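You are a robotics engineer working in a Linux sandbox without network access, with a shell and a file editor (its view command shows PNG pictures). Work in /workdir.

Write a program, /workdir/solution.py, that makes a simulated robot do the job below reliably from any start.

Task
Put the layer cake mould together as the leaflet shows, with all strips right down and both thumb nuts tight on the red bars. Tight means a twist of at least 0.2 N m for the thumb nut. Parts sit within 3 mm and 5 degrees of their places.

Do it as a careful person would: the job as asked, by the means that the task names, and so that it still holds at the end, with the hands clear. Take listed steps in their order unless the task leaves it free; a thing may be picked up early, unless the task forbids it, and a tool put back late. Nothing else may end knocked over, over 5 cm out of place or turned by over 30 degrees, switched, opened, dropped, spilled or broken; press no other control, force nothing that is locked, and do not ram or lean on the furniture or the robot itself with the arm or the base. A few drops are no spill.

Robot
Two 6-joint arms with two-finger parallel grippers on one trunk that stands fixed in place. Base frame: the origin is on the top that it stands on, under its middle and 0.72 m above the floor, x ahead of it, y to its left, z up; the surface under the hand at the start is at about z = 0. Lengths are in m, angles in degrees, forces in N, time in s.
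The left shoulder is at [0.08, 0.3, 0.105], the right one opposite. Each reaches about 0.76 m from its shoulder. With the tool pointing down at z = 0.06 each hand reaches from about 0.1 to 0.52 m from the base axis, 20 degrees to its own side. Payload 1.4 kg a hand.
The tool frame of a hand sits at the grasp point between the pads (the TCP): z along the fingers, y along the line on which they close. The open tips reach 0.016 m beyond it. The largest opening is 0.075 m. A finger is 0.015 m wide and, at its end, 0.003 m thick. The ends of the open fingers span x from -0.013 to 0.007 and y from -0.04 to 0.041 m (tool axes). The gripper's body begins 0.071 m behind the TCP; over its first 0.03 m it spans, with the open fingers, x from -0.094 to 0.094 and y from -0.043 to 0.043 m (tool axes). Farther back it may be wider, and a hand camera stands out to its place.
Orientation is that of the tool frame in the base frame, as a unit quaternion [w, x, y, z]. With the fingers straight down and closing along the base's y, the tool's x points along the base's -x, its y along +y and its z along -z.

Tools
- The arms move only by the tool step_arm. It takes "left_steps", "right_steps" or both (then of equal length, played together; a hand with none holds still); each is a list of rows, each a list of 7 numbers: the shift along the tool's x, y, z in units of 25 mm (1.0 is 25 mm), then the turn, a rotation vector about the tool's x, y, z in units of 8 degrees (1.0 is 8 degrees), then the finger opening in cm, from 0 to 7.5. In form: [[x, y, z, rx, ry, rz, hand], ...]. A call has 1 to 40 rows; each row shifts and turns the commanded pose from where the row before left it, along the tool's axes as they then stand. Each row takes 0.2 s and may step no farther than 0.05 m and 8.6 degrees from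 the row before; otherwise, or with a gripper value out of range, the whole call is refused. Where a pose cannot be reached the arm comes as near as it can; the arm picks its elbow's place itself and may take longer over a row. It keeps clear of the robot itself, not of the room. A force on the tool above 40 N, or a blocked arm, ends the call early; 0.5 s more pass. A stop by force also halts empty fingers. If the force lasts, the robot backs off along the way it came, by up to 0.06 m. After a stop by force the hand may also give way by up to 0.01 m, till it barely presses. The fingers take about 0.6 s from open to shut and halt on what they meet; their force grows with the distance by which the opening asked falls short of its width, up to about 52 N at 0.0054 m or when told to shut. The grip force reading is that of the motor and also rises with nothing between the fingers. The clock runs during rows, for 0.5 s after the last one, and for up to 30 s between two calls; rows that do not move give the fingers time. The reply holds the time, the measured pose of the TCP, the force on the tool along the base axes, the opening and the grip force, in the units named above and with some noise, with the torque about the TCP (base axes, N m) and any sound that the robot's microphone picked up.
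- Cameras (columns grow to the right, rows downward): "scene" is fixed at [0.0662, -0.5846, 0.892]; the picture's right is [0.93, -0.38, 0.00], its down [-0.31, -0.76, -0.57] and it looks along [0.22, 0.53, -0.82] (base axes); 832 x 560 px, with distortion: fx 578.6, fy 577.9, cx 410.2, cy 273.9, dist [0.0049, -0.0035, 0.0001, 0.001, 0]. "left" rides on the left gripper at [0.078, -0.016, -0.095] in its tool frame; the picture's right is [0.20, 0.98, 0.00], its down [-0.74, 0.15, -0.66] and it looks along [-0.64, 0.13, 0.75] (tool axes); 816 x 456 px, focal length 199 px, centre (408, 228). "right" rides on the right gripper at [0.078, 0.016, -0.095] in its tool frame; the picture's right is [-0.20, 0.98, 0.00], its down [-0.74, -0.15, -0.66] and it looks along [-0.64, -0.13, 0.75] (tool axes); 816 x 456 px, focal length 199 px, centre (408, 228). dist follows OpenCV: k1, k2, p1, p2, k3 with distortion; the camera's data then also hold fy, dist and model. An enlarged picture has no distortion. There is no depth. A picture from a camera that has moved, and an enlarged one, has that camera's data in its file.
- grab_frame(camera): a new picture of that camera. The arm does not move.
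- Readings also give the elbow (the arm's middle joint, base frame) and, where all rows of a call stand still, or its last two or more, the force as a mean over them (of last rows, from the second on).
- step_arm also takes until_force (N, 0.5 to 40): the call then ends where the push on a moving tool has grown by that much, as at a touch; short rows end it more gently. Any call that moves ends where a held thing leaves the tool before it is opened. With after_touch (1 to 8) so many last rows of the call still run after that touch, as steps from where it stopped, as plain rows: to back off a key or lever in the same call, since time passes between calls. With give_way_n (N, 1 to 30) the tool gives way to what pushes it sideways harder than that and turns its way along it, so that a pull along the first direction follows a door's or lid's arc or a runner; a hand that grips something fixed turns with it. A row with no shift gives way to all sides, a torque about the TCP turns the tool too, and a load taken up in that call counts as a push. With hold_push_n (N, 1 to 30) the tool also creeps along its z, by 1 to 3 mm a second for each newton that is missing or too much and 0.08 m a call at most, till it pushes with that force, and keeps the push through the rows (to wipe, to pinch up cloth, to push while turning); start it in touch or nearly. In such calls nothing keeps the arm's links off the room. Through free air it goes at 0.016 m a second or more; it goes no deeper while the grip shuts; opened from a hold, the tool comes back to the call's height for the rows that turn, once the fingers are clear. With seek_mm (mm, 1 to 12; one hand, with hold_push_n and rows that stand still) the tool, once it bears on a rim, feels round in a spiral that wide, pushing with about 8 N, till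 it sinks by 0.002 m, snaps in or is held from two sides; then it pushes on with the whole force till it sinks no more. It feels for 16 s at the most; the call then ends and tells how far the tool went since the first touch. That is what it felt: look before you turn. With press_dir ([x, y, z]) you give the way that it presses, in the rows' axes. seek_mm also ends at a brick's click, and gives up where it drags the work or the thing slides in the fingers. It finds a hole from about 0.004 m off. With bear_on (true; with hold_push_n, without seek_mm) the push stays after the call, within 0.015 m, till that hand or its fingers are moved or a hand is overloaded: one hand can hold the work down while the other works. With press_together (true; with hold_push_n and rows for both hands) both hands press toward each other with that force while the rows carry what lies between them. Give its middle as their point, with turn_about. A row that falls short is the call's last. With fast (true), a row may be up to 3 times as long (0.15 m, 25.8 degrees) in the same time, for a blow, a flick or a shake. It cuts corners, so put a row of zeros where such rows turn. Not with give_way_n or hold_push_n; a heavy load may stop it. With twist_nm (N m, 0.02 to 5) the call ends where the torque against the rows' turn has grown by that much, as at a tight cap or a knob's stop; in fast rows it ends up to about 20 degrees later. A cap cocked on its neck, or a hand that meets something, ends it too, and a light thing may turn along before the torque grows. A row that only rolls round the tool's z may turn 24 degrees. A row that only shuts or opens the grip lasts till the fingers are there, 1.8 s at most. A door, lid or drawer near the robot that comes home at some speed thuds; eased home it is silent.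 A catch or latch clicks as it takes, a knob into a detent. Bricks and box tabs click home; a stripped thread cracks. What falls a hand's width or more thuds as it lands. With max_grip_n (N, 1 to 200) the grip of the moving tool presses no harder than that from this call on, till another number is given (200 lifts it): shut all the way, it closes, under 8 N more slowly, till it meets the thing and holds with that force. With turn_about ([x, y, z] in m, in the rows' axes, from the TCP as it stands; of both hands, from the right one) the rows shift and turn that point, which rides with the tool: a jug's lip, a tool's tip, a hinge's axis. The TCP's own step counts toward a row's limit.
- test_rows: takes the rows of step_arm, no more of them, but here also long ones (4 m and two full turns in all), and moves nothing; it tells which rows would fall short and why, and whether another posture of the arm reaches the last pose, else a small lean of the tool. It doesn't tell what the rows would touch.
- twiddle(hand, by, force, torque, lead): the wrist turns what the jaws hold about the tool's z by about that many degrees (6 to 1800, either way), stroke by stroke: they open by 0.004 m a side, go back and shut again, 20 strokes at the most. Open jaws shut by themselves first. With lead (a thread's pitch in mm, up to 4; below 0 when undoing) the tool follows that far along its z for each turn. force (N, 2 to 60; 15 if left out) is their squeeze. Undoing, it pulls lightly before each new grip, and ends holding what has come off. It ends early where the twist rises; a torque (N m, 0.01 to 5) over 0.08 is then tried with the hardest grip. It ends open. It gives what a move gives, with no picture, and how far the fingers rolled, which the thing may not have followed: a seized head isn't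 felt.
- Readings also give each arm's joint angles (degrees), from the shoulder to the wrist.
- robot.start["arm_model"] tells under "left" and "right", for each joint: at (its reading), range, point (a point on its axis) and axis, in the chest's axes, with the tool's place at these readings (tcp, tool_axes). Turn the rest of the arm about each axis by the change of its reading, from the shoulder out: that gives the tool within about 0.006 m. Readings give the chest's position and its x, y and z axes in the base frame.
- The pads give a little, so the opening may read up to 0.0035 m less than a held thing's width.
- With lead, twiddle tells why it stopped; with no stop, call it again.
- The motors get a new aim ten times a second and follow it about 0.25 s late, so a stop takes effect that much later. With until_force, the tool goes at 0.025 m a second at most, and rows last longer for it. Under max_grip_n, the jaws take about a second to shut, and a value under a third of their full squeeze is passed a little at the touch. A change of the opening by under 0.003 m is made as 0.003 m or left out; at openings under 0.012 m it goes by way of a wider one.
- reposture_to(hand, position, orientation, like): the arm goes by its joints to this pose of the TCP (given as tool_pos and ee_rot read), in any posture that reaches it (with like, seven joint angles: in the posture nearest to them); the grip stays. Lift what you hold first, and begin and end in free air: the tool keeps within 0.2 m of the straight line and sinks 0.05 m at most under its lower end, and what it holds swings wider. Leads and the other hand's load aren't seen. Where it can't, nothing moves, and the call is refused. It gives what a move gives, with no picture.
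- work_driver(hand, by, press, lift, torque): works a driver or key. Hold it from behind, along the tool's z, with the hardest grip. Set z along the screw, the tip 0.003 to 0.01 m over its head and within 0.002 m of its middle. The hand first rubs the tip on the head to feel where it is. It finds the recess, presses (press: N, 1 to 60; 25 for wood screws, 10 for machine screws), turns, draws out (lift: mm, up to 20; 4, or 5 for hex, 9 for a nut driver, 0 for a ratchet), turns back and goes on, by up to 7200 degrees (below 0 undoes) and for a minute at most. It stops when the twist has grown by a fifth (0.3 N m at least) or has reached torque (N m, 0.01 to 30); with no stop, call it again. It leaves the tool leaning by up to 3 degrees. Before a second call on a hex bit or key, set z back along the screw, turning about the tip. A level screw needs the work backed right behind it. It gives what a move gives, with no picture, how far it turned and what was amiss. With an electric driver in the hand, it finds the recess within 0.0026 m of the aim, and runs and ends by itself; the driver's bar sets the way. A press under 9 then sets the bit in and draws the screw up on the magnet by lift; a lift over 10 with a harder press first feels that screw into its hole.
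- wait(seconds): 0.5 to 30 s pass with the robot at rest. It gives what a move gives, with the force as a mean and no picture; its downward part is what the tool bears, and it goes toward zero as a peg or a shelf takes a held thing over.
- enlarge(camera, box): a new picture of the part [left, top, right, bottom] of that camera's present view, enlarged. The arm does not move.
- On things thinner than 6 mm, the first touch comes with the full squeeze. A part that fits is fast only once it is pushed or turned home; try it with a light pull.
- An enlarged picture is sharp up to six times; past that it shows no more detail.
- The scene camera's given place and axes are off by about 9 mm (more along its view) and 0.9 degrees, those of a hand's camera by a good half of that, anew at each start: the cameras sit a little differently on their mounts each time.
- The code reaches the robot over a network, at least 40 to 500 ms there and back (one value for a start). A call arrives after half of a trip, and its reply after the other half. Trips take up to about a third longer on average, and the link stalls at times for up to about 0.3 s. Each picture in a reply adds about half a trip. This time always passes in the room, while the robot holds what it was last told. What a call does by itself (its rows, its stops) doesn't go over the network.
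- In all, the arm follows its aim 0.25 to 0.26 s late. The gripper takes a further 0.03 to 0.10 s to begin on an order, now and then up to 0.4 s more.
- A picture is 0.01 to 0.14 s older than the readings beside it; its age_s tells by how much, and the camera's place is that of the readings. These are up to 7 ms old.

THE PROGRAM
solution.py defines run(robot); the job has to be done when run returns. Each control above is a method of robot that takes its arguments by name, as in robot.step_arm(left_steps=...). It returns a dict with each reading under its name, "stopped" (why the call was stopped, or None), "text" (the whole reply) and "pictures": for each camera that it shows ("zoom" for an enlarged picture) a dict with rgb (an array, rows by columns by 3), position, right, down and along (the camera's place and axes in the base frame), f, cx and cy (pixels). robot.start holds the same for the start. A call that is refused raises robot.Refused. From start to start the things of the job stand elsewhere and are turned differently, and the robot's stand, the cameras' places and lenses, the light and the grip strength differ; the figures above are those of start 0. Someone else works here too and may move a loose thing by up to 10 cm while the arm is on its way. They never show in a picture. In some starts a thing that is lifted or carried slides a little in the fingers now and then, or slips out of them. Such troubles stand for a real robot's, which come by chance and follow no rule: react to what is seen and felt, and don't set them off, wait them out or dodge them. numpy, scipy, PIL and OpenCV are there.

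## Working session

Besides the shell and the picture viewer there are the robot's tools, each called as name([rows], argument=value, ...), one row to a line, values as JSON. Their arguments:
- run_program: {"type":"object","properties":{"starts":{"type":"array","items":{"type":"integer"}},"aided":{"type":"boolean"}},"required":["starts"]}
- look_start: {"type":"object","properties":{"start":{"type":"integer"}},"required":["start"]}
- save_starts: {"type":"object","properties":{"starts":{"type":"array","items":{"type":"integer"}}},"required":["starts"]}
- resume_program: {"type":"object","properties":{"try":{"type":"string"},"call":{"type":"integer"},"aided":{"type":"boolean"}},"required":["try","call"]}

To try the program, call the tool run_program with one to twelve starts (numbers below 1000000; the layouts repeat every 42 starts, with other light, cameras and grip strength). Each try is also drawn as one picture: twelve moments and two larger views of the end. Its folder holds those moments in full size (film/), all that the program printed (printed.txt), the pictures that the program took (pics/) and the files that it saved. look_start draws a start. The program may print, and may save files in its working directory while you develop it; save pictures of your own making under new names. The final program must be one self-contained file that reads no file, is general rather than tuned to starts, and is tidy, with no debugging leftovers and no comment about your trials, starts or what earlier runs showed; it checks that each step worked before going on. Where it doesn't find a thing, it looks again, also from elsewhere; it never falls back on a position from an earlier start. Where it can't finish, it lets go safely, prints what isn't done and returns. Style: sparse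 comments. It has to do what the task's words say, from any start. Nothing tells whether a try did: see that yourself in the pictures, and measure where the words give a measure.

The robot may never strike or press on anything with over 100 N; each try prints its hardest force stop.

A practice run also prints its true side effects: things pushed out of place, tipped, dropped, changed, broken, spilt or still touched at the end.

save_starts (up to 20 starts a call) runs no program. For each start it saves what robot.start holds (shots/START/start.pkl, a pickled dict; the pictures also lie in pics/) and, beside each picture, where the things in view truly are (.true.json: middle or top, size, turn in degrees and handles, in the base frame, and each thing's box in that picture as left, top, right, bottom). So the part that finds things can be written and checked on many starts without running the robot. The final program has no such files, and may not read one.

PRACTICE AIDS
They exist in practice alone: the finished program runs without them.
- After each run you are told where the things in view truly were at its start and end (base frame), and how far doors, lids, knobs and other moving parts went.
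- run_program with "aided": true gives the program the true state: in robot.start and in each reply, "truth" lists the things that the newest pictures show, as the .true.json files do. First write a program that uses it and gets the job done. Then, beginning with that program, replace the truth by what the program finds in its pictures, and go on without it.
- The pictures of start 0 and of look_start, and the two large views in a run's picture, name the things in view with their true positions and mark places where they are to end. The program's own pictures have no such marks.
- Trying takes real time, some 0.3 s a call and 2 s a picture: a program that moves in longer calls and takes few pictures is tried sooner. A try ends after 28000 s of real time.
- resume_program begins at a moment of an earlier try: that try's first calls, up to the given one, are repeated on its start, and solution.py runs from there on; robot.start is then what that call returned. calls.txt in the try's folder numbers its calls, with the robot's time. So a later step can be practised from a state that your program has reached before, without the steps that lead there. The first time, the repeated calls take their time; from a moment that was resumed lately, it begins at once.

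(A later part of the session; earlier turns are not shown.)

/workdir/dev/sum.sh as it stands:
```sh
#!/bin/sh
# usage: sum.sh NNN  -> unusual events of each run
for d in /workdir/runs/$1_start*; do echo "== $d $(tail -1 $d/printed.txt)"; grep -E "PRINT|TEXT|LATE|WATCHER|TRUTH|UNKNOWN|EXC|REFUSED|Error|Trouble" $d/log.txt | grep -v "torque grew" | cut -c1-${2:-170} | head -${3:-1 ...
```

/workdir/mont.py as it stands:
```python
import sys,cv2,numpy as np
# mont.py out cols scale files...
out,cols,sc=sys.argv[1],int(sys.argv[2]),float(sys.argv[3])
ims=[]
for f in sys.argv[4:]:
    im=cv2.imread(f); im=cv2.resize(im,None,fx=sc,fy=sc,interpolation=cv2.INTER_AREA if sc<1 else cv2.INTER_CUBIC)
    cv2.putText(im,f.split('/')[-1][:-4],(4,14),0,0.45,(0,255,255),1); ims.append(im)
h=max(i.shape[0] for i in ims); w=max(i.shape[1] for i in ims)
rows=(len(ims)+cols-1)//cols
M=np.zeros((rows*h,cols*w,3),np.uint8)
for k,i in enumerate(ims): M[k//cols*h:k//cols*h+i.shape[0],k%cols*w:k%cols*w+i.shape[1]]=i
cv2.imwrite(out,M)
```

run_program(starts=[5,7,14,17,18,19,21,22,23,24,25,26], aided=true)

```text
start 5: the program ran to its end; ended at 1152 s after 595 calls; force stops 0; side effects: none; picture: runs/035_start5/film.png
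truly, at the start (base frame, m): mould base plate middle [0.181, 0.094, 0.039], turned -177.0 degrees; long mould strip middle [0.254, 0.387, 0.031], turned -117.0 degrees; long mould strip middle [0.289, 0.369, 0.031], turned -117.0 degrees; long mould strip middle [0.325, 0.351, 0.031], turned -117.0 degrees; long mould strip middle [0.361, 0.333, 0.031], turned -117.0 degrees; cross mould strip middle [0.148, -0.14, 0.029], turned -75.0 degrees; cross mould strip middle [0.187, -0.13, 0.029], turned -75.0 degrees; cross mould strip middle [0.225, -0.119, 0.029], turned -75.0 degrees; clamp bar middle [0.402, -0.262, 0.008], turned 75.0 degrees; clamp bar middle [0.447, -0.102, 0.008], turned 13.0 degrees; thumb nut middle [0.414, 0.032, 0.008], turned -125.0 degrees; thumb nut middle [0.502, 0.325, 0.008], turned 27.0 degrees; long strip holder middle [0.307, 0.36, 0.011], turned -117.0 degrees; cross strip holder middle [0.187, -0.13, 0.011], turned -75.0 degrees; sieve middle [0.67, -0.39, 0.046], turned -100.0 degrees; leaflet middle [0.682, 0.039, 0.133], turned -87.0 degrees
truly, at the end (base frame, m): mould base plate middle [0.181, 0.094, 0.039], turned -177.0 degrees; long mould strip middle [0.182, 0.072, 0.031], turned -177.0 degrees; long mould strip middle [0.176, 0.162, 0.031], turned -177.0 degrees; long mould strip middle [0.179, 0.117, 0.031], turned -177.0 degrees; long mould strip middle [0.185, 0.027, 0.031], turned -177.0 degrees; cross mould strip middle [0.18, 0.094, 0.033], turned -87.0 degrees; cross mould strip middle [0.236, 0.098, 0.033], turned -86.0 degrees; cross mould strip middle [0.125, 0.091, 0.033], turned -87.0 degrees; clamp bar middle [0.268, 0.099, 0.055], turned 93.0 degrees; clamp bar middle [0.092, 0.089, 0.055], turned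 93.0 degrees; thumb nut middle [0.269, 0.1, 0.071], turned -89.0 degrees; thumb nut middle [0.093, 0.089, 0.071], turned -119.0 degrees; long strip holder middle [0.307, 0.36, 0.011], turned -117.0 degrees; cross strip holder middle [0.187, -0.13, 0.011], turned -75.0 degrees
calls 595 pics 174 clock 1151.4 real 1965 cpu 164

start 7: the program ran to its end; ended at 1083 s after 544 calls; force stops 0; side effects: none; picture: runs/035_start7/film.png
truly, at the start (base frame, m): mould base plate middle [0.361, -0.202, 0.039], turned -175.0 degrees; long mould strip middle [0.126, 0.09, 0.031], turned -94.0 degrees; long mould strip middle [0.166, 0.087, 0.031], turned -94.0 degrees; long mould strip middle [0.206, 0.085, 0.031], turned -94.0 degrees; long mould strip middle [0.246, 0.082, 0.031], turned -94.0 degrees; cross mould strip middle [0.245, -0.441, 0.029], turned -102.0 degrees; cross mould strip middle [0.284, -0.449, 0.029], turned -102.0 degrees; cross mould strip middle [0.323, -0.457, 0.029], turned -102.0 degrees; clamp bar middle [0.397, -0.441, 0.008], turned -91.0 degrees; clamp bar middle [0.46, -0.43, 0.008], turned -81.0 degrees; thumb nut middle [0.476, -0.05, 0.008], turned 27.0 degrees; thumb nut middle [0.45, 0.059, 0.008], turned 169.0 degrees; cross strip holder middle [0.284, -0.449, 0.011], turned -102.0 degrees; leaflet middle [0.635, -0.138, 0.133], turned -85.0 degrees; long strip holder middle [0.186, 0.086, 0.011], turned -94.0 degrees; sieve middle [0.67, -0.59, 0.046], turned -100.0 degrees
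truly, at the end (base frame, m): mould base plate middle [0.36, -0.202, 0.039], turned -175.0 degrees; long mould strip middle [0.355, -0.135, 0.031], turned -175.0 degrees; long mould strip middle [0.358, -0.18, 0.031], turned -175.0 degrees; long mould strip middle [0.366, -0.269, 0.031], turned -175.0 degrees; long mould strip middle [0.362, -0.224, 0.031], turned -175.0 degrees; cross mould strip middle [0.305, -0.207, 0.033], turned 95.0 degrees; cross mould strip middle [0.415, -0.197, 0.033], turned 95.0 degrees; cross mould strip middle [0.36, -0.202, 0.033], turned 95.0 degrees; clamp bar middle [0.448, -0.193, 0.055], turned -86.0 degrees; clamp bar middle [0.273, -0.209, 0.055], turned 95.0 degrees; thumb nut middle [0.273, -0.21, 0.071], turned -79.0 degrees; thumb nut middle [0.448, -0.194, 0.071], turned 148.0 degrees; cross strip holder middle [0.283, -0.449, 0.011], turned -101.0 degrees; long strip holder middle [0.186, 0.086, 0.011], turned -94.0 degrees
calls 544 pics 165 clock 1082.9 real 1834 cpu 173

start 14: the program ran to its end; ended at 1145 s after 651 calls; force stops 0; side effects: none; picture: runs/035_start14/film.png
truly, at the start (base frame, m): mould base plate middle [0.399, -0.067, 0.039], turned 174.0 degrees; long mould strip middle [0.196, 0.228, 0.031], turned -94.0 degrees; long mould strip middle [0.236, 0.225, 0.031], turned -94.0 degrees; long mould strip middle [0.275, 0.222, 0.031], turned -94.0 degrees; long mould strip middle [0.315, 0.219, 0.031], turned -94.0 degrees; cross mould strip middle [0.204, -0.349, 0.029], turned -80.0 degrees; cross mould strip middle [0.243, -0.342, 0.029], turned -80.0 degrees; cross mould strip middle [0.282, -0.335, 0.029], turned -80.0 degrees; clamp bar middle [0.38,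 -0.319, 0.008], turned -104.0 degrees; clamp bar middle [0.475, -0.285, 0.008], turned -83.0 degrees; thumb nut middle [0.405, 0.073, 0.008], turned -81.0 degrees; thumb nut middle [0.505, 0.093, 0.008], turned 65.0 degrees; long strip holder middle [0.255, 0.224, 0.011], turned -94.0 degrees; cross strip holder middle [0.243, -0.342, 0.011], turned -80.0 degrees; sieve middle [0.67, -0.49, 0.046], turned -100.0 degrees; leaflet middle [0.68, -0.066, 0.133], turned -86.0 degrees
truly, at the end (base frame, m): mould base plate middle [0.399, -0.067, 0.039], turned 173.0 degrees; long mould strip middle [0.391, -0.134, 0.031], turned 173.0 degrees; long mould strip middle [0.406, 0.0, 0.031], turned -7.0 degrees; long mould strip middle [0.396, -0.089, 0.031], turned -7.0 degrees; long mould strip middle [0.401, -0.044, 0.031], turned -7.0 degrees; cross mould strip middle [0.344, -0.061, 0.033], turned 84.0 degrees; cross mould strip middle [0.399, -0.067, 0.033], turned 84.0 degrees; cross mould strip middle [0.453, -0.073, 0.033], turned 84.0 degrees; clamp bar middle [0.312, -0.057, 0.055], turned -97.0 degrees; clamp bar middle [0.487, -0.077, 0.055], turned -91.0 degrees; thumb nut middle [0.486, -0.077, 0.071], turned -107.0 degrees; thumb nut middle [0.311, -0.057, 0.071], turned -6.0 degrees; cross strip holder middle [0.242, -0.342, 0.011], turned -80.0 degrees; long strip holder middle [0.255, 0.224, 0.011], turned -94.0 degrees
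calls 651 pics 187 clock 1145.0 real 1976 cpu 180

start 17: the program ran to its end; ended at 933 s after 557 calls; force stops 0; side effects: none; picture: runs/035_start17/film.png
truly, at the start (base frame, m): mould base plate middle [0.313, 0.028, 0.039], turned -84.0 degrees; long mould strip middle [0.18, 0.346, 0.031], turned -78.0 degrees; long mould strip middle [0.219, 0.355, 0.031], turned -78.0 degrees; long mould strip middle [0.258, 0.363, 0.031], turned -78.0 degrees; long mould strip middle [0.297, 0.372, 0.031], turned -78.0 degrees; cross mould strip middle [0.183, -0.213, 0.029], turned -109.0 degrees; cross mould strip middle [0.221, -0.226, 0.029], turned -109.0 degrees; cross mould strip middle [0.258, -0.24, 0.029], turned -109.0 degrees; clamp bar middle [0.386, -0.256, 0.008], turned -95.0 degrees; clamp bar middle [0.512, -0.278, 0.008], turned -93.0 degrees; thumb nut middle [0.53, 0.276, 0.008], turned -128.0 degrees; thumb nut middle [0.37, 0.232, 0.008], turned -84.0 degrees; long strip holder middle [0.239, 0.359, 0.011], turned -78.0 degrees; cross strip holder middle [0.221, -0.226, 0.011], turned -109.0 degrees; sieve middle [0.67, -0.39, 0.046], turned -100.0 degrees; leaflet middle [0.681, 0.047, 0.133], turned -89.0 degrees
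truly, at the end (base frame, m): mould base plate middle [0.313, 0.028, 0.039], turned -84.0 degrees; long mould strip middle [0.29, 0.025, 0.031], turned 96.0 degrees; long mould strip middle [0.246, 0.021, 0.031], turned 96.0 degrees; long mould strip middle [0.335, 0.029, 0.031], turned 96.0 degrees; long mould strip middle [0.38, 0.034, 0.031], turned -84.0 degrees; cross mould strip middle [0.313, 0.027, 0.033], turned -174.0 degrees; cross mould strip middle [0.318, -0.027, 0.033], turned -174.0 degrees; cross mould strip middle [0.307, 0.082, 0.033], turned -174.0 degrees; clamp bar middle [0.303, 0.115, 0.055], turned -174.0 degrees; clamp bar middle [0.321, -0.06, 0.055], turned 6.0 degrees; thumb nut middle [0.322, -0.06, 0.071], turned 113.0 degrees; thumb nut middle [0.304, 0.115, 0.071], turned -102.0 degrees; long strip holder middle [0.239, 0.359, 0.011], turned -78.0 degrees; cross strip holder middle [0.221, -0.226, 0.011], turned -110.0 degrees
calls 557 pics 164 clock 933.4 real 1573 cpu 155

start 18: the program ran to its end; ended at 1315 s after 686 calls; force stops 0; side effects: none; picture: runs/035_start18/film.png
truly, at the start (base frame, m): mould base plate middle [0.216, -0.104, 0.039], turned -148.0 degrees; long mould strip middle [0.191, 0.175, 0.031], turned -95.0 degrees; long mould strip middle [0.231, 0.171, 0.031], turned -95.0 degrees; long mould strip middle [0.27, 0.168, 0.031], turned -95.0 degrees; long mould strip middle [0.31, 0.165, 0.031], turned -95.0 degrees; cross mould strip middle [0.218, -0.361, 0.029], turned -107.0 degrees; cross mould strip middle [0.257, -0.372, 0.029], turned -107.0 degrees; cross mould strip middle [0.295, -0.384, 0.029], turned -107.0 degrees; clamp bar middle [0.398, -0.271,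 0.008], turned -87.0 degrees; clamp bar middle [0.479, -0.354, 0.008], turned -95.0 degrees; thumb nut middle [0.474, 0.0, 0.008], turned -66.0 degrees; thumb nut middle [0.515, 0.299, 0.008], turned 109.0 degrees; cross strip holder middle [0.257, -0.372, 0.011], turned -107.0 degrees; long strip holder middle [0.25, 0.17, 0.011], turned -95.0 degrees; leaflet middle [0.652, -0.095, 0.133], turned -89.0 degrees; sieve middle [0.67, -0.54, 0.046], turned -100.0 degrees
truly, at the end (base frame, m): mould base plate middle [0.216, -0.104, 0.039], turned -148.0 degrees; long mould strip middle [0.252, -0.161, 0.031], turned -148.0 degrees; long mould strip middle [0.181, -0.047, 0.031], turned -148.0 degrees; long mould strip middle [0.205, -0.085, 0.031], turned -148.0 degrees; long mould strip middle [0.228, -0.123, 0.031], turned 32.0 degrees; cross mould strip middle [0.17, -0.134, 0.033], turned 122.0 degrees; cross mould strip middle [0.216, -0.105, 0.033], turned -58.0 degrees; cross mould strip middle [0.263, -0.075, 0.033], turned -58.0 degrees; clamp bar middle [0.142, -0.151, 0.055], turned -58.0 degrees; clamp bar middle [0.291, -0.058, 0.055], turned 122.0 degrees; thumb nut middle [0.142, -0.151, 0.071], turned 37.0 degrees; thumb nut middle [0.291, -0.058, 0.071], turned 30.0 degrees; cross strip holder middle [0.256, -0.372, 0.011], turned -107.0 degrees; long strip holder middle [0.25, 0.17, 0.011], turned -95.0 degrees
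calls 686 pics 205 clock 1315.0 real 2172 cpu 244

start 19: the program ran to its end; ended at 345 s after 222 calls; force stops 0; side effects: none; picture: runs/035_start19/film.png
truly, at the start (base frame, m): mould base plate middle [0.371, -0.098, 0.039], turned -115.0 degrees; long mould strip middle [0.266, 0.184, 0.031], turned -80.0 degrees; long mould strip middle [0.305, 0.191, 0.031], turned -80.0 degrees; long mould strip middle [0.345, 0.198, 0.031], turned -80.0 degrees; long mould strip middle [0.384, 0.204, 0.031], turned -80.0 degrees; cross mould strip middle [0.25, -0.414, 0.029], turned -82.0 degrees; cross mould strip middle [0.29, -0.409, 0.029], turned -82.0 degrees; cross mould strip middle [0.33, -0.403, 0.029], turned -82.0 degrees; clamp bar middle [0.405, -0.369, 0.008], turned -90.0 degrees; clamp bar middle [0.481, -0.378, 0.008], turned 81.0 degrees; thumb nut middle [0.515, 0.109, 0.008], turned 56.0 degrees; thumb nut middle [0.518, 0.207, 0.008], turned -87.0 degrees; long strip holder middle [0.325, 0.194, 0.011], turned -80.0 degrees; cross strip holder middle [0.29, -0.409, 0.011], turned -82.0 degrees; leaflet middle [0.678, -0.095, 0.133], turned -86.0 degrees; sieve middle [0.67, -0.54, 0.046], turned -100.0 degrees
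truly, at the end (base frame, m): mould base plate middle [0.371, -0.098, 0.039], turned -115.0 degrees; long mould strip middle [0.432, -0.126, 0.031], turned -115.0 degrees; long mould strip middle [0.351, -0.088, 0.031], turned -115.0 degrees; long mould strip middle [0.391, -0.107, 0.031], turned 65.0 degrees; long mould strip middle [0.31, -0.068, 0.031], turned -115.0 degrees; cross mould strip middle [0.25, -0.414, 0.029], turned -82.0 degrees; cross mould strip middle [0.29, -0.409, 0.029], turned -82.0 degrees; cross mould strip middle [0.33, -0.403, 0.029], turned -82.0 degrees; clamp bar middle [0.405, -0.369, 0.008], turned -90.0 degrees; clamp bar middle [0.481, -0.378, 0.008], turned 81.0 degrees; thumb nut middle [0.515, 0.109, 0.008], turned 56.0 degrees; cross strip holder middle [0.29, -0.409, 0.011], turned -82.0 degrees; long strip holder middle [0.325, 0.194, 0.011], turned -80.0 degrees
calls 222 pics 72 clock 345.1 real 623 cpu 108

start 21: the program ran to its end; ended at 1109 s after 597 calls; force stops 0; side effects: none; picture: runs/035_start21/film.png
truly, at the start (base frame, m): mould base plate middle [0.382, -0.047, 0.039], turned 173.0 degrees; long mould strip middle [0.198, 0.268, 0.031], turned -91.0 degrees; long mould strip middle [0.238, 0.267, 0.031], turned -91.0 degrees; long mould strip middle [0.278, 0.267, 0.031], turned -91.0 degrees; long mould strip middle [0.318, 0.267, 0.031], turned -91.0 degrees; cross mould strip middle [0.19, -0.291, 0.029], turned -115.0 degrees; cross mould strip middle [0.227, -0.308, 0.029], turned -115.0 degrees; cross mould strip middle [0.263, -0.325, 0.029], turned -115.0 degrees; clamp bar middle [0.356, -0.27, 0.008], turned -82.0 degrees; clamp bar middle [0.492, -0.249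, 0.008], turned -86.0 degrees; thumb nut middle [0.425, 0.149, 0.008], turned 73.0 degrees; thumb nut middle [0.447, 0.206, 0.008], turned -122.0 degrees; long strip holder middle [0.258, 0.267, 0.011], turned -91.0 degrees; cross strip holder middle [0.227, -0.308, 0.011], turned -115.0 degrees; sieve middle [0.67, -0.49, 0.046], turned -100.0 degrees; leaflet middle [0.625, 0.038, 0.133], turned -89.0 degrees
truly, at the end (base frame, m): mould base plate middle [0.382, -0.047, 0.039], turned 173.0 degrees; long mould strip middle [0.39, 0.021, 0.031], turned -7.0 degrees; long mould strip middle [0.384, -0.024, 0.031], turned -7.0 degrees; long mould strip middle [0.378, -0.069, 0.031], turned -7.0 degrees; long mould strip middle [0.373, -0.113, 0.031], turned -7.0 degrees; cross mould strip middle [0.326, -0.039, 0.033], turned -97.0 degrees; cross mould strip middle [0.381, -0.047, 0.033], turned -97.0 degrees; cross mould strip middle [0.436, -0.054, 0.033], turned -97.0 degrees; clamp bar middle [0.47, -0.057, 0.055], turned 84.0 degrees; clamp bar middle [0.295, -0.035, 0.055], turned 83.0 degrees; thumb nut middle [0.294, -0.036, 0.071], turned -177.0 degrees; thumb nut middle [0.469, -0.058, 0.071], turned 125.0 degrees; cross strip holder middle [0.226, -0.308, 0.011], turned -115.0 degrees; long strip holder middle [0.258, 0.267, 0.011], turned -90.0 degrees
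calls 597 pics 175 clock 1108.9 real 1907 cpu 156

start 22: the program ran to its end; ended at 914 s after 556 calls; force stops 0; side effects: none; picture: runs/035_start22/film.png
truly, at the start (base frame, m): mould base plate middle [0.24, -0.086, 0.039], turned 107.0 degrees; long mould strip middle [0.201, 0.221, 0.031], turned -99.0 degrees; long mould strip middle [0.24, 0.214, 0.031], turned -99.0 degrees; long mould strip middle [0.28, 0.208, 0.031], turned -99.0 degrees; long mould strip middle [0.319, 0.201, 0.031], turned -99.0 degrees; cross mould strip middle [0.228, -0.388, 0.029], turned -113.0 degrees; cross mould strip middle [0.264, -0.404, 0.029], turned -113.0 degrees; cross mould strip middle [0.301, -0.42, 0.029], turned -113.0 degrees; clamp bar middle [0.405, -0.33, 0.008], turned -93.0 degrees; clamp bar middle [0.507, -0.201, 0.008], turned 77.0 degrees; thumb nut middle [0.439, -0.048, 0.008], turned 68.0 degrees; thumb nut middle [0.511, 0.122, 0.008], turned -94.0 degrees; long strip holder middle [0.26, 0.211, 0.011], turned -99.0 degrees; cross strip holder middle [0.264, -0.404, 0.011], turned -113.0 degrees; leaflet middle [0.666, -0.069, 0.133], turned -89.0 degrees; sieve middle [0.67, -0.54, 0.046], turned -100.0 degrees
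truly, at the end (base frame, m): mould base plate middle [0.24, -0.087, 0.039], turned 107.0 degrees; long mould strip middle [0.261, -0.081, 0.031], turned -73.0 degrees; long mould strip middle [0.218, -0.094, 0.031], turned -73.0 degrees; long mould strip middle [0.305, -0.068, 0.031], turned -73.0 degrees; long mould strip middle [0.175, -0.107, 0.031], turned -73.0 degrees; cross mould strip middle [0.224, -0.035, 0.033], turned 17.0 degrees; cross mould strip middle [0.256, -0.14, 0.033], turned 17.0 degrees; cross mould strip middle [0.24, -0.087, 0.033], turned 17.0 degrees; clamp bar middle [0.215, -0.003, 0.055], turned 16.0 degrees; clamp bar middle [0.265, -0.172, 0.055], turned 16.0 degrees; thumb nut middle [0.265, -0.171, 0.071], turned -107.0 degrees; thumb nut middle [0.215, -0.003, 0.071], turned 4.0 degrees; cross strip holder middle [0.264, -0.404, 0.011], turned -113.0 degrees; long strip holder middle [0.26, 0.211, 0.011], turned -99.0 degrees
calls 555 pics 163 clock 913.6 real 1549 cpu 139

start 23: the program ran to its end; ended at 960 s after 566 calls; force stops 0; side effects: none; picture: runs/035_start23/film.png
truly, at the start (base frame, m): mould base plate middle [0.306, 0.164, 0.039], turned 144.0 degrees; long mould strip middle [0.233, 0.472, 0.031], turned -90.0 degrees; long mould strip middle [0.273, 0.472, 0.031], turned -90.0 degrees; long mould strip middle [0.313, 0.472, 0.031], turned -90.0 degrees; long mould strip middle [0.353, 0.473, 0.031], turned -90.0 degrees; cross mould strip middle [0.168, -0.115, 0.029], turned -113.0 degrees; cross mould strip middle [0.205, -0.131, 0.029], turned -113.0 degrees; cross mould strip middle [0.242, -0.146, 0.029], turned -113.0 degrees; clamp bar middle [0.354, -0.15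, 0.008], turned -71.0 degrees; clamp bar middle [0.494, -0.127, 0.008], turned -65.0 degrees; thumb nut middle [0.512, 0.391, 0.008], turned -47.0 degrees; thumb nut middle [0.438, 0.424, 0.008], turned 33.0 degrees; long strip holder middle [0.293, 0.472, 0.011], turned -90.0 degrees; cross strip holder middle [0.205, -0.131, 0.011], turned -113.0 degrees; sieve middle [0.67, -0.29, 0.046], turned -100.0 degrees
truly, at the end (base frame, m): mould base plate middle [0.306, 0.164, 0.039], turned 144.0 degrees; long mould strip middle [0.293, 0.146, 0.031], turned 144.0 degrees; long mould strip middle [0.346, 0.219, 0.031], turned 144.0 degrees; long mould strip middle [0.319, 0.182, 0.031], turned 144.0 degrees; long mould strip middle [0.267, 0.109, 0.031], turned 144.0 degrees; cross mould strip middle [0.351, 0.131, 0.033], turned 54.0 degrees; cross mould strip middle [0.306, 0.164, 0.033], turned 54.0 degrees; cross mould strip middle [0.261, 0.196, 0.033], turned 54.0 degrees; clamp bar middle [0.235, 0.216, 0.055], turned 54.0 degrees; clamp bar middle [0.378, 0.112, 0.055], turned 54.0 degrees; thumb nut middle [0.235, 0.216, 0.071], turned 73.0 degrees; thumb nut middle [0.377, 0.113, 0.071], turned -174.0 degrees; long strip holder middle [0.293, 0.472, 0.011], turned -90.0 degrees; cross strip holder middle [0.205, -0.131, 0.011], turned -113.0 degrees
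calls 566 pics 172 clock 959.8 real 1753 cpu 184

start 24: the program ran to its end; ended at 989 s after 594 calls; force stops 0; side effects: none; picture: runs/035_start24/film.png
truly, at the start (base frame, m): mould base plate middle [0.206, -0.107, 0.039], turned 77.0 degrees; long mould strip middle [0.232, 0.177, 0.031], turned -79.0 degrees; long mould strip middle [0.271, 0.185, 0.031], turned -79.0 degrees; long mould strip middle [0.31, 0.192, 0.031], turned -79.0 degrees; long mould strip middle [0.349, 0.2, 0.031], turned -79.0 degrees; cross mould strip middle [0.218, -0.4, 0.029], turned -64.0 degrees; cross mould strip middle [0.254, -0.383, 0.029], turned -64.0 degrees; cross mould strip middle [0.29, -0.365, 0.029], turned -64.0 degrees; clamp bar middle [0.376, -0.38, 0.008], turned -89.0 degrees; clamp bar middle [0.515, -0.328, 0.008], turned -92.0 degrees; thumb nut middle [0.478, -0.064, 0.008], turned -139.0 degrees; thumb nut middle [0.499, 0.1, 0.008], turned -19.0 degrees; long strip holder middle [0.291, 0.189, 0.011], turned -79.0 degrees; cross strip holder middle [0.254, -0.383, 0.011], turned -64.0 degrees; sieve middle [0.67, -0.54, 0.046], turned -100.0 degrees; leaflet middle [0.67, -0.047, 0.133], turned -96.0 degrees
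truly, at the end (base frame, m): mould base plate middle [0.206, -0.107, 0.039], turned 77.0 degrees; long mould strip middle [0.227, -0.112, 0.031], turned -103.0 degrees; long mould strip middle [0.272, -0.122, 0.031], turned -103.0 degrees; long mould strip middle [0.14, -0.093, 0.031], turned -103.0 degrees; long mould strip middle [0.184, -0.102, 0.031], turned -102.0 degrees; cross mould strip middle [0.205, -0.107, 0.033], turned -13.0 degrees; cross mould strip middle [0.218, -0.053, 0.033], turned -13.0 degrees; cross mould strip middle [0.194, -0.161, 0.033], turned -13.0 degrees; clamp bar middle [0.187, -0.193, 0.055], turned -12.0 degrees; clamp bar middle [0.225, -0.021, 0.055], turned -12.0 degrees; thumb nut middle [0.187, -0.193, 0.071], turned 158.0 degrees; thumb nut middle [0.225, -0.021, 0.071], turned 101.0 degrees; cross strip holder middle [0.253, -0.383, 0.011], turned -64.0 degrees; long strip holder middle [0.29, 0.188, 0.011], turned -79.0 degrees
calls 594 pics 172 clock 988.7 real 1665 cpu 148

start 25: the program ran to its end; ended at 1130 s after 658 calls; force stops 0; side effects: none; picture: runs/035_start25/film.png
truly, at the start (base frame, m): mould base plate middle [0.404, 0.039, 0.039], turned -164.0 degrees; long mould strip middle [0.162, 0.365, 0.031], turned -99.0 degrees; long mould strip middle [0.201, 0.358, 0.031], turned -99.0 degrees; long mould strip middle [0.241, 0.352, 0.031], turned -99.0 degrees; long mould strip middle [0.28, 0.345, 0.031], turned -99.0 degrees; cross mould strip middle [0.141, -0.218, 0.029], turned -92.0 degrees; cross mould strip middle [0.181, -0.219, 0.029], turned -92.0 degrees; cross mould strip middle [0.221, -0.22, 0.029], turned -92.0 degrees; clamp bar middle [0.317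, -0.238, 0.008], turned -88.0 degrees; clamp bar middle [0.4, -0.208, 0.008], turned -62.0 degrees; thumb nut middle [0.485, 0.279, 0.008], turned 172.0 degrees; thumb nut middle [0.366, 0.228, 0.008], turned -122.0 degrees; long strip holder middle [0.221, 0.355, 0.011], turned -99.0 degrees; cross strip holder middle [0.181, -0.219, 0.011], turned -92.0 degrees; sieve middle [0.67, -0.39, 0.046], turned -100.0 degrees; leaflet middle [0.68, 0.074, 0.133], turned -90.0 degrees
truly, at the end (base frame, m): mould base plate middle [0.404, 0.04, 0.039], turned -164.0 degrees; long mould strip middle [0.422, -0.024, 0.031], turned 16.0 degrees; long mould strip middle [0.385, 0.105, 0.031], turned -164.0 degrees; long mould strip middle [0.398, 0.062, 0.031], turned -164.0 degrees; long mould strip middle [0.41, 0.019, 0.031], turned -164.0 degrees; cross mould strip middle [0.351, 0.025, 0.033], turned -74.0 degrees; cross mould strip middle [0.404, 0.04, 0.033], turned -74.0 degrees; cross mould strip middle [0.457, 0.056, 0.033], turned -74.0 degrees; clamp bar middle [0.487, 0.065, 0.055], turned -69.0 degrees; clamp bar middle [0.319, 0.015, 0.055], turned 106.0 degrees; thumb nut middle [0.488, 0.065, 0.071], turned -121.0 degrees; thumb nut middle [0.319, 0.015, 0.071], turned -135.0 degrees; long strip holder middle [0.221, 0.355, 0.011], turned -99.0 degrees; cross strip holder middle [0.181, -0.219, 0.011], turned -92.0 degrees
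calls 657 pics 187 clock 1130.0 real 1897 cpu 158

start 26: the program ran to its end; ended at 951 s after 562 calls; force stops 0; side effects: none; picture: runs/035_start26/film.png
truly, at the start (base frame, m): mould base plate middle [0.374, 0.245, 0.039], turned 85.0 degrees; long mould strip middle [0.182, 0.491, 0.031], turned -56.0 degrees; long mould strip middle [0.216, 0.514, 0.031], turned -56.0 degrees; long mould strip middle [0.249, 0.536, 0.031], turned -56.0 degrees; long mould strip middle [0.282, 0.558, 0.031], turned -56.0 degrees; cross mould strip middle [0.108, 0.062, 0.029], turned -93.0 degrees; cross mould strip middle [0.148, 0.06, 0.029], turned -93.0 degrees; cross mould strip middle [0.188, 0.058, 0.029], turned -93.0 degrees; clamp bar middle [0.513, 0.005, 0.008], turned -81.0 degrees; clamp bar middle [0.341, 0.031, 0.008], turned -59.0 degrees; thumb nut middle [0.427, 0.439, 0.008], turned 54.0 degrees; thumb nut middle [0.464, 0.525, 0.008], turned -87.0 degrees; leaflet middle [0.666, 0.281, 0.133], turned -85.0 degrees; long strip holder middle [0.232, 0.525, 0.011], turned -56.0 degrees; sieve middle [0.67, -0.19, 0.046], turned -100.0 degrees; cross strip holder middle [0.148, 0.06, 0.011], turned -93.0 degrees
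truly, at the end (base frame, m): mould base plate middle [0.373, 0.245, 0.039], turned 85.0 degrees; long mould strip middle [0.44, 0.239, 0.031], turned 85.0 degrees; long mould strip middle [0.306, 0.25, 0.031], turned 85.0 degrees; long mould strip middle [0.351, 0.247, 0.031], turned 85.0 degrees; long mould strip middle [0.396, 0.243, 0.031], turned 85.0 degrees; cross mould strip middle [0.378, 0.3, 0.033], turned -5.0 degrees; cross mould strip middle [0.373, 0.245, 0.033], turned -5.0 degrees; cross mould strip middle [0.368, 0.189, 0.033], turned -5.0 degrees; clamp bar middle [0.382, 0.333, 0.055], turned -5.0 degrees; clamp bar middle [0.365, 0.158, 0.055], turned -5.0 degrees; thumb nut middle [0.365, 0.157, 0.071], turned -105.0 degrees; thumb nut middle [0.381, 0.332, 0.071], turned 30.0 degrees; long strip holder middle [0.232, 0.525, 0.011], turned -56.0 degrees; cross strip holder middle [0.148, 0.06, 0.011], turned -93.0 degrees
calls 562 pics 166 clock 951.0 real 1612 cpu 138
```

```bash
cd /workdir/runs; sed -i 's/LATE|WIDE|WATCHER/LATE|WATCHER/' ../dev/sum.sh; ../dev/sum.sh 035 170 12; for s in 14 25; do grep inspected 035_start$s/log.txt | grep -E "bar|nut" | cut -c1-170; done; cat 035_start*/log.txt | grep inspected | awk '{for(i=1;i<=NF;i++) if($i=="inspected") print $(i+2),$(i+1)}' | sort | awk '{a[$1]=a[$1]" "$2} END{for(k in a) print k,substr(a[k],1,60)}'
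```

```text
== /workdir/runs/035_start14 calls 651 pics 187 clock 1145.0 real 1976 cpu 180
[  90  139.6] PRINT Once more: the long strip has slid in the fingers
[ 338  526.6] PRINT Once more: the clamp bar has slid in the fingers
[ 350  550.6] TRUTH moved clamp bar [ 187. -139.    8.] -44.0 1 was [array([ 380., -319.,    8.]), array([ 475., -285.,    8.])]
== /workdir/runs/035_start17 calls 557 pics 164 clock 933.4 real 1573 cpu 155
== /workdir/runs/035_start18 calls 686 pics 205 clock 1315.0 real 2172 cpu 244
[ 117  203.3] TEXT step_arm stopped in row 4 (left hand): the held thing left the tool; the commanded pose is now the measured one []
[ 117  203.3] PRINT Once more: the left arm was held up
[ 128  219.0] PRINT Once more: the long strip holder is not where it was
[ 156  259.5] PRINT Once more: the long strip has slid in the fingers
[ 233  404.7] PRINT Once more: the long strip can't be made out in the fingers
[ 300  533.2] PRINT Once more: the cross strip holder is not where it was
[ 457  797.0] TRUTH moved thumb nut [488.  99.   8.] -69.0 0 was [array([474.,   0.,   8.]), array([515., 299.,   8.])]
[ 457  797.0] PRINT Once more: the thumb nut is not where it was
== /workdir/runs/035_start19 calls 222 pics 72 clock 345.1 real 623 cpu 108
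[ 172  274.0] PRINT Once more: the cross strip holder is not where it was
[ 180  285.2] PRINT Once more: the cross strip holder is not where it was
[ 188  296.5] PRINT Once more: the cross strip holder is not where it was
[ 196  306.4] PRINT Once more: the cross strip holder is not where it was
[ 204  318.1] PRINT Once more: the cross strip holder is not where it was
[ 212  328.9] PRINT Once more: the cross strip holder is not where it was
[ 220  340.4] PRINT Giving up: the cross strip holder is not where it was
[ 222  345.1] PRINT Not done: 3 of the 3 cross strips.
[ 222  345.1] PRINT Not done: 2 of the 2 clamp bars.
[ 222  345.1] PRINT Not done: 2 of the 2 thumb nuts.
== /workdir/runs/035_start21 calls 597 pics 175 clock 1108.9 real 1907 cpu 156
== /workdir/runs/035_start22 calls 555 pics 163 clock 913.6 real 1549 cpu 139
[ 355  488.6] REFUSED reposture_to it found no way there; nothing moved
== /workdir/runs/035_start23 calls 566 pics 172 clock 959.8 real 1753 cpu 184
== /workdir/runs/035_start24 calls 594 pics 172 clock 988.7 real 1665 cpu 148
[ 116  169.3] TEXT step_arm stopped in row 4 (left hand): the held thing left the tool; the commanded pose is now the measured one []
[ 116  169.3] PRINT Once more: the left arm was held up
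[ 464  734.4] TRUTH moved thumb nut [ 441. -156.    8.] -136.0 0 was [array([478., -64.,   8.]), array([499., 100.,   8.])]
[ 464  734.4] PRINT Once more: the thumb nut is not where it was
[ 476  752.4] TEXT step_arm stopped in row 6 (right hand): the held thing left the tool; the commanded pose is now the measured one []
[ 476  752.4] PRINT Once more: the right arm was held up
[ 482  758.3] TRUTH moved thumb nut [ 365. -256.    8.] -90.0 0 was [array([478., -64.,   8.]), array([499., 100.,   8.]), array([ 441., -156.,    8.])]
== /workdir/runs/035_start25 calls 657 pics 187 clock 1130.0 real 1897 cpu 158
[  50   80.6] REFUSED reposture_to it found no way there; nothing moved
[ 177  272.9] PRINT Once more: the cross strip holder is not where it was
[ 196  304.3] PRINT Once more: the fingers don't get down to the cross strip
[ 277  430.5] TEXT step_arm None ["right hand out of reach, approached as far as the arm can: row 3 (row 3: the arm would meet the robot's body; short by 0.008 m and 2.0 
[ 277  430.5] PRINT Once more: the right arm was held up
[ 283  437.9] TEXT step_arm None ["right hand out of reach, approached as far as the arm can: row 6 (row 6: the arm would meet the robot's body; short by 0.009 m and 0.0 
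[ 283  437.9] PRINT Once more: the right arm was held up
[ 286  442.2] PRINT Once more: the right arm was held up
[ 292  449.6] TEXT step_arm None ["right hand out of reach, approached as far as the arm can: row 6 (row 6: the arm would meet the robot's body; short by 0.006 m and 0.0 
[ 294  451.1] TEXT step_arm None ["right hand out of reach, approached as far as the arm can: row 1 (row 1: the arm would meet the robot's body; short by 0.004 m and 1.0 
[ 294  451.1] PRINT Once more: the fingers don't get down to the cross strip
[ 297  455.3] PRINT Once more: the right arm was held up
== /workdir/runs/035_start26 calls 562 pics 166 clock 951.0 real 1612 cpu 138
[ 281  404.8] PRINT Once more: the fingers don't get down to the clamp bar
== /workdir/runs/035_start5 calls 595 pics 174 clock 1151.4 real 1965 cpu 164
[ 154  276.7] PRINT Once more: the long strip has slid in the fingers
== /workdir/runs/035_start7 calls 544 pics 165 clock 1082.9 real 1834 cpu 173
[ 649 1141.2] inspected 0.81 clamp bar off [-0.62 -0.46 -0.23  0.59  1.14  3.74] F [ 1.  -1.6 -0.4] gap 44.2 truth [0.487, -0.077, 0.055] -91.0 0 [0.047, 0.063]
[ 649 1141.2] inspected 0.79 clamp bar off [-0.47 -0.84 -0.65 -1.1   0.12 -0.22] F [ 1.  -1.6 -0.4] gap 44.2 truth [0.312, -0.057, 0.055] -97.0 0 [0.047, 0.063]
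[ 649 1141.2] inspected 0.75 thumb nut off [-0.31 -0.62 -1.01 -0.88  0.17 -0.17] F [ 1.  -1.6 -0.4] gap 44.2 truth [0.486, -0.077, 0.071] -107.0 0 [0.063, 0.079]
[ 649 1141.2] inspected 0.81 thumb nut off [ 0.3  -0.31 -0.74 -0.96 -0.02  0.24] F [ 1.  -1.6 -0.4] gap 44.2 truth [0.311, -0.057, 0.071] -6.0 0 [0.063, 0.079]
[ 655 1126.1] inspected 0.80 clamp bar off [-0.51  1.09 -0.47  0.03  0.99  3.49] F [2.  0.1 3. ] gap 38.1 truth [0.487, 0.065, 0.055] -69.0 0 [0.047, 0.063]
[ 655 1126.1] inspected 0.80 clamp bar off [-0.07 -0.01 -0.25 -1.81  0.13 -0.63] F [2.  0.1 3. ] gap 38.1 truth [0.319, 0.015, 0.055] 106.0 0 [0.047, 0.063]
[ 655 1126.1] inspected 0.85 thumb nut off [-0.15 -0.15 -0.65  0.01  1.21  0.1 ] F [2.  0.1 3. ] gap 38.1 truth [0.488, 0.065, 0.071] -121.0 0 [0.063, 0.079]
[ 655 1126.1] inspected 0.85 thumb nut off [ 0.52 -0.07 -0.47  0.55 -1.39  0.04] F [2.  0.1 3. ] gap 38.1 truth [0.319, 0.015, 0.071] -135.0 0 [0.063, 0.079]
cross  0.71 0.75 0.75 0.76 0.76 0.77 0.77 0.78 0.78 0.78 0.78 0.78
thumb  0.75 0.75 0.77 0.77 0.77 0.77 0.79 0.79 0.80 0.81 0.81 0.83
long  0.68 0.70 0.71 0.71 0.71 0.73 0.74 0.74 0.75 0.75 0.76 0.77
clamp  0.78 0.78 0.79 0.80 0.80 0.81 0.81 0.82 0.82 0.83 0.84 0.84
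```

```bash
cd /workdir/runs/035_start25; ls pics | grep -c true; grep -nE "plan|released|seen" log.txt | tail -14 | cut -c1-200; grep -E "confirm (left|right) base plate" log.txt | awk '$2>400' | grep -oE "^\[ *[0-9]+|c0\.[0-9]+/[0-9]+ c0\.[0-9]+/[0-9]+ (t|l)" | tr '\n' ' ' | cut -c1-1800
```

```text
0
476:[ 338  513.9] plan clamp bar 4.53 left lean 35 [-7.87  0.   17.36] to base plate [88.  0. 47.]
512:[ 368  564.5] seen clamp bar off [ 0.59  0.44 -0.36  0.29 -0.16  0.03] F [ 3.6 -1.2  5.9] gap 21.1 truth [0.489, 0.063, 0.055] -74.0 0 [0.047, 0.063]
518:[ 373  570.7] released clamp bar off [ 0.46  0.23 -0.18  0.45 -0.01  0.08] F [-1.  -1.2 -1.9] gap 38.1 truth [0.489, 0.063, 0.055] -74.0 0 [0.047, 0.063]
520:[ 373  570.7] plan clamp bar 1.18 right lean 10 [-2.75  0.   19.72] to base plate [-88.   0.  47.]
560:[ 405  619.6] seen clamp bar off [-1.04 -0.01  0.1  -0.26  0.15  0.01] F [3.7 6.5 8. ] gap 21.1 truth [0.32, 0.014, 0.055] 106.0 0 [0.047, 0.063]
566:[ 410  625.9] released clamp bar off [-0.97  0.26  0.02 -0.12  0.2  -0.04] F [-1.6 -1.5 -2.9] gap 38.1 truth [0.32, 0.014, 0.055] 106.0 0 [0.047, 0.063]
568:[ 410  625.9] plan thumb nut 2.24 left lean 15 [ 1.44  2.5  19.69] to base plate [88.  0. 63.]
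603:[ 438  672.8] seen thumb nut off [ 0.18 -0.04  6.37  0.01  0.11  0.04] F [ 1.2 -1.9  5.2] gap 27.9 truth [0.488, 0.064, 0.078] -73.0 0 [0.07, 0.086]
609:[ 443  678.5] released thumb nut off [ 0.07 -0.06  6.95  0.08  0.06  0.06] F [-6.2  4.2 -2.1] gap 44.0 truth [0.488, 0.064, 0.078] -72.0 0 [0.07, 0.086]
611:[ 443  678.5] plan stroke left 15 lean 25
749:[ 544  889.8] plan thumb nut 0.64 left lean 5 [ 1.15  1.15 19.91] to base plate [-88.   0.  63.]
781:[ 569  927.1] seen thumb nut off [-0.29  0.17  7.2  -0.61  0.4   0.03] F [ 3.5 -4.4  7.6] gap 27.0 truth [0.319, 0.015, 0.078] -96.0 0 [0.07, 0.086]
787:[ 574  932.9] released thumb nut off [-0.09  0.17  7.39 -0.06  0.32  0.03] F [-4.7  3.9 -2.6] gap 44.0 truth [0.319, 0.015, 0.078] -96.0 0 [0.07, 0.086]
789:[ 574  932.9] plan stroke left 24 lean 0
[ 404 [ 405 [ 409 c0.71/179 c0.71/229 l [ 410 c0.83/182 c0.73/121 l [ 428 c0.82/234 c0.64/145 l [ 429 c0.62/105 c0.74/187 l [ 430 c0.82/223 c0.65/148 l [ 433 c0.29/102 c0.82/173 l [ 434 c0.78/214 c0.66/133 l [ 437 c0.41/74 c0.77/173 l [ 438 c0.75/206 c0.53/112 l [ 442 c0.15/84 c0.71/172 t [ 443 c0.70/206 c0.32/122 l [ 449 [ 452 [ 458 [ 463 [ 468 [ 473 [ 478 [ 483 [ 488 [ 493 [ 498 [ 503 [ 508 [ 513 [ 518 [ 523 [ 528 [ 533 [ 539 [ 559 c0.80/228 c0.43/178 t [ 560 c0.61/164 c0.26/190 t [ 561 c0.79/228 c0.19/180 t [ 564 c0.83/167 c0.31/193 t [ 565 c0.76/188 c0.16/106 l [ 568 c0.71/160 c0.32/194 t [ 569 c0.73/185 c0.16/102 l [ 573 c0.84/162 c0.30/192 t [ 574 c0.77/187 c0.19/140 t [ 580 c0.75/145 c0.42/151 t [ 583 c0.76/132 c0.46/128 t [ 588 c0.78/130 c0.47/129 t [ 593 c0.76/125 c0.50/126 t [ 598 c0.76/128 c0.47/128 t [ 603 c0.78/128 c0.50/126 t [ 608 c0.76/127 c0.49/129 t [ 613 c0.76/128 c0.48/128 t [ 618 c0.75/124 c0.49/127 t [ 623 c0.70/124 c0.51/126 t [ 628 c0.61/123 c0.51/126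 t [ 634 c0.40/121 c0.52/130 t [ 644 c0.80/202 c0.65/213 t [ 647 c0.78/207 c0.80/205 t [ 652 c0.71/204 c0.65/211 t [ 655 c0.77/186 c0.80/186 t 
```

```bash
cd /workdir/runs/035_start19; awk '/^\[ 16[2-9]|^\[ 17[0-9]|^\[ 180/' log.txt | cut -c1-220; grep -E "^\[ +[0-9]+ .* at " log.txt | cut -c1-150; ls o01[67]*
```

```text
[ 163  257.2]   grip left 20 gap 20.0 0.0
[ 164  258.9]   follow left miss [ 0.03  0.04 -0.06  0.14  0.    0.04] [ 0.02  0.47 -0.05 -0.1  -0.07  0.02] F [-3.5  5.1 -2.8] gap 20.0
[ 165  258.9]   confirm left base plate blur 2.0 sup 0.68 chi 8 moved [ 0.47 -0.39  0.    0.   -0.    0.02] b0.75/347 l0.66/270 l0.65/161 l0.60/212 l0.72/210
[ 166  258.9]   confirm right base plate blur 0.9 sup 0.57 chi 21 moved [-0.71  0.46  0.    0.   -0.   -0.05] b0.66/520 l0.57/216 l0.53/180 l0.50/178 l0.51/167
[ 166  258.9]   TRACK-WIDE long strip moved [-0.04  0.1  -0.06  0.08 -0.    0.02] 0.72/216 0.55/168
[ 166  258.9] released long strip off [-0.78  0.36 -0.08  0.47 -0.04  0.19] F [-3.5  5.1 -2.8] gap 20.0 truth [0.31, -0.068, 0.031] -115.0 0 [0.009, 0.053]
[ 166  258.9] SNAPSHOT install
[ 166  258.9] plan cross strip 1.13 right lean 15 [-3.85  0.   41.43] to base plate [56.  0. 13.]
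[ 167  268.8]   follow left miss [ 0.1  -0.31 -0.01  0.47  0.14  0.22] [-0.71  1.64  2.63 -0.03 -0.2   0.13] F [ 1.1 -2.6 -0.6] gap 20.0
[ 168  270.7]   swing left [-30. -25. 113.  75.  90.   0.] miss [-0.28  0.21 -0.21  0.37 -1.02 -0.29] sag [0. 0. 0. 0. 0. 0.]
[ 169  271.8]   follow left miss [ 0.02 -0.18 -0.14  0.12 -0.02  0.11] [ 0.05  0.24  1.13 -0.02  0.2   0.08] F [-1.5 -2.4 -2.9] gap 20.0
[ 170  272.9]   swing right [-22.94  -3.63 107.38  71.56 103.5   57.97] miss [-0.07 -0.04 -0.21 -0.02  0.05  0.17] sag [0. 0. 0. 0. 0. 0.]
[ 171  274.0]   follow right miss [ 0.04 -0.12 -0.01 -0.05  0.01 -0.13] [ 0.11 -0.14  0.51  0.14  0.1   0.13] F [-2.3  1.5 -1.4] gap 20.0
[ 172  274.0]   CONFIRM-NOT right cross strip holder blur 1.4 sup 0.47 chi 15 moved [ 0.  0.  0.  0. -0.  0.] c0.63/158 c0.50/167 c0.38/190 c0.44/172
[ 172  274.0]   CONFIRM-NOT right cross strip holder blur 11.0 sup 0.46 chi 5 moved [ 0.  0.  0.  0. -0.  0.] c0.61/158 c0.51/167 c0.36/192 c0.45/174
[ 172  274.0]   CONFIRM-NOT right cross strip holder blur 12.1 sup 0.46 chi 7 moved [ 0.  0.  0. -0. -0. -0.] c0.61/158 c0.51/167 c0.36/191 c0.45/174
[ 172  274.0]   CONFIRM-NOT right cross strip holder blur 12.7 sup 0.45 chi 7 moved [0. 0. 0. 0. 0. 0.] c0.59/158 c0.51/167 c0.37/192 c0.44/174
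[ 172  274.0]   CONFIRM-NOT right cross strip holder blur 14.0 sup 0.46 chi 9 moved [ 0.  0.  0. -0.  0. -0.] c0.61/158 c0.51/167 c0.38/192 c0.45/174
[ 172  274.0]   CONFIRM-NOT right cross strip holder blur 12.7 sup 0.45 chi 6 moved [0. 0. 0. 0. 0. 0.] c0.59/158 c0.51/167 c0.36/192 c0.45/174
[ 172  274.0]   CONFIRM-NOT right cross strip holder blur 12.9 sup 0.46 chi 6 moved [ 0. -0.  0.  0.  0. -0.] c0.59/158 c0.51/167 c0.37/192 c0.44/174
[ 172  274.0] PRINT Once more: the cross strip holder is not where it was
[ 172  274.0] SNAPSHOT recover
[ 174  279.1] SNAPSHOT install
[ 175  280.3]   swing right [-30. -25. 113.  75.  90.   0.] miss [ 0.2   0.02 -0.06  0.21  0.2  -0.1 ] sag [0. 0. 0. 0. 0. 0.]
[ 176  281.4]   follow right miss [ 0.11  0.29 -0.11  0.1  -0.01  0.4 ] [ 0.13 -0.71 -0.43  0.05 -0.28 -0.3 ] F [ 0.1 -0.3  0.2] gap 20.0
[ 177  281.4]   confirm scene long strip holder blur 0.7 sup 0.76 chi 21 moved [ 0.77  1.96  0.05 -0.04  0.03 -0.24] l0.76/136
[ 177  281.4]   confirm scene clamp bar blur 0.3 sup 0.80 chi 6 moved [-0.1   0.08  0.02  0.   -0.01  0.  ] c0.80/238
[ 177  281.4]   confirm scene clamp bar blur 0.3 sup 0.77 chi 8 moved [-0.13 -0.11  0.07 -0.   -0.    0.04] c0.77/238
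[ 177  281.4]   confirm scene cross strip holder blur 5.1 sup 0.68 chi 24 moved [ 8.56 -2.12  0.07 -0.04 -0.02 -1.9 ] c0.61/154 c0.71/194 c0.64/194 c0.62/194
[ 177  281.4] plan cross strip 1.11 right lean 15 [-3.85  0.   41.43] to base plate [56.  0. 13.]
[ 178  284.2]   swing right [-22.41  -4.23 107.89  71.61 103.6   58.47] miss [ 0.08 -0.11  0.08 -0.33  0.01  0.27] sag [0. 0. 0. 0. 0. 0.]
[ 179  285.2]   follow right miss [-0.1  -0.1   0.01 -0.01 -0.01  0.07] [ 0.45  0.16  0.29  0.07  0.05 -0.19] F [ 0.9 -2.5  1.1] gap 20.0
[ 180  285.2]   CONFIRM-NOT right cross strip holder blur 4.7 sup 0.48 chi 6 moved [-0.  0.  0.  0. -0.  0.] c0.71/161 c0.47/163 c0.39/181 c0.47/190
[ 180  285.2]   CONFIRM-NOT right cross strip holder blur 11.2 sup 0.49 chi 7 moved [-0.  0.  0.  0. -0.  0.] c0.71/162 c0.47/164 c0.39/179 c0.48/190
[ 180  285.2]   CONFIRM-NOT right cross strip holder blur 12.3 sup 0.49 chi 8 moved [ 0.  0.  0.  0.  0. -0.] c0.71/162 c0.46/164 c0.39/179 c0.48/190
[ 180  285.2]   CONFIRM-NOT right cross strip holder blur 13.2 sup 0.49 chi 9 moved [0. 0. 0. 0. 0. 0.] c0.70/162 c0.47/164 c0.39/179 c0.48/191
[ 180  285.2]   CONFIRM-NOT right cross strip holder blur 13.8 sup 0.49 chi 10 moved [-0.  0.  0.  0.  0. -0.] c0.70/162 c0.47/164 c0.39/179 c0.48/191
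[ 180  285.2]   CONFIRM-NOT right cross strip holder blur 13.7 sup 0.49 chi 8 moved [ 0. -0.  0.  0.  0. -0.] c0.71/162 c0.47/164 c0.39/179 c0.48/190
[ 180  285.2] PRINT Once more: the cross strip holder is not where it was
[ 180  285.2] SNAPSHOT recover
[  37   51.5] at base plate [365.35 -98.99   0.36] yaw 65.6 truth ([0.371, -0.098, 0.039], -115.0)
[  37   51.5] at long strip holder [315.22 191.66  -0.19] yaw -79.4 truth ([0.325, 0.194, 0.011], -80.0)
[  37   51.5] at cross strip holder [ 288.69 -409.96   -0.19] yaw -81.6 truth None
[  37   51.5] at clamp bar [ 402.98 -368.82    0.07] yaw -89.3 truth ([0.405, -0.369, 0.008], -90.0)
[  37   51.5] at clamp bar [ 478.84 -376.41    0.02] yaw 82.4 truth ([0.481, -0.378, 0.008], 81.0)
[  37   51.5] at thumb nut [508.49 206.57  -0.17] yaw 42.9 truth ([0.518, 0.207, 0.008], -87.0)
[  37   51.5] at thumb nut [505.41 108.17   0.07] yaw -59.1 truth ([0.515, 0.109, 0.008], 56.0)
[  37   51.5] at leaflet [ 560.77 -117.2     0.  ] yaw 5.0 truth ([0.678, -0.095, 0.133], -86.0)
o0160_baseplate.jpg
o0161_baseplate.jpg
o0161_track0.jpg
o0161_track1.jpg
o0165_baseplate.jpg
o0166_baseplate.jpg
o0166_track0.jpg
o0166_track1.jpg
o0172_crossstri.jpg
o0177_clampbar.jpg
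o0177_crossstri.jpg
o0177_longstrip.jpg
```

```bash
cd /workdir/runs; ls 035_start18/o0{128,233,300}* 035_start25/o0177*;  python /workdir/mont.py /workdir/tmp/m.png 2 0.8 035_start19/o0172_crossstri.jpg 035_start25/o0177_crossstri.jpg 035_start18/o0128_longstrip.jpg 035_start18/o0300_crossstri.jpg 035_start18/o0233_track0.jpg 035_start18/o0233_track1.jpg; grep -hE "^\[ (128|233|300) " 035_start18/log.txt | cut -c1-200; grep -hE "^\[ (177) " 035_start25/log.txt | cut -c1-200
```

```text
035_start18/o0128_longstrip.jpg
035_start18/o0233_baseplate.jpg
035_start18/o0233_track0.jpg
035_start18/o0233_track1.jpg
035_start18/o0300_crossstri.jpg
035_start25/o0177_crossstri.jpg
[ 128  219.0]   CONFIRM-NOT left long strip holder blur 1.2 sup 0.49 chi 6 moved [ 0.  0.  0.  0. -0.  0.] l0.68/142 l0.65/146 l0.33/194
[ 128  219.0]   CONFIRM-NOT left long strip holder blur 13.2 sup 0.36 chi 10 moved [ 0.  0.  0.  0. -0.  0.] l0.01/146 l0.30/137 l0.43/209
[ 128  219.0] PRINT Once more: the long strip holder is not where it was
[ 128  219.0] SNAPSHOT recover
[ 233  404.7]   confirm left base plate blur 0.8 sup 0.57 chi 6 moved [ 0.32 -0.25 -0.01 -0.01 -0.    0.06] b0.62/461 l0.53/254 l0.48/256 l0.63/127
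[ 233  404.7]   TRACK-WIDE NOT long strip moved [ 0.14 -0.35  0.09 -0.46  0.22  0.15] 0.26/136 0.54/204
[ 233  404.7] PRINT Once more: the long strip can't be made out in the fingers
[ 233  404.7] SNAPSHOT recover
[ 300  533.2]   CONFIRM-NOT right cross strip holder blur 0.9 sup 0.46 chi 3 moved [ 0. -0. -0. -0.  0. -0.] c0.54/145 c0.40/184 c0.48/141
[ 300  533.2]   CONFIRM-NOT right cross strip holder blur 12.7 sup 0.39 chi 48 moved [ 0. -0. -0. -0.  0. -0.] c0.36/147 c0.47/183 c0.30/142
[ 300  533.2] PRINT Once more: the cross strip holder is not where it was
[ 300  533.2] SNAPSHOT recover
[ 177  272.9]   CONFIRM-NOT left cross strip holder blur 2.3 sup 0.41 chi 14 moved [ 0. -0.  0.  0. -0.  0.] c0.20/77 c0.61/141 c0.47/135 c0.28/130
[ 177  272.9]   CONFIRM-NOT left cross strip holder blur 17.8 sup 0.25 chi 9 moved [ 0. -0.  0.  0. -0.  0.] c0.13/97 c0.41/165 c0.27/194 c0.12/178
[ 177  272.9] PRINT Once more: the cross strip holder is not where it was
[ 177  272.9] SNAPSHOT recover
```

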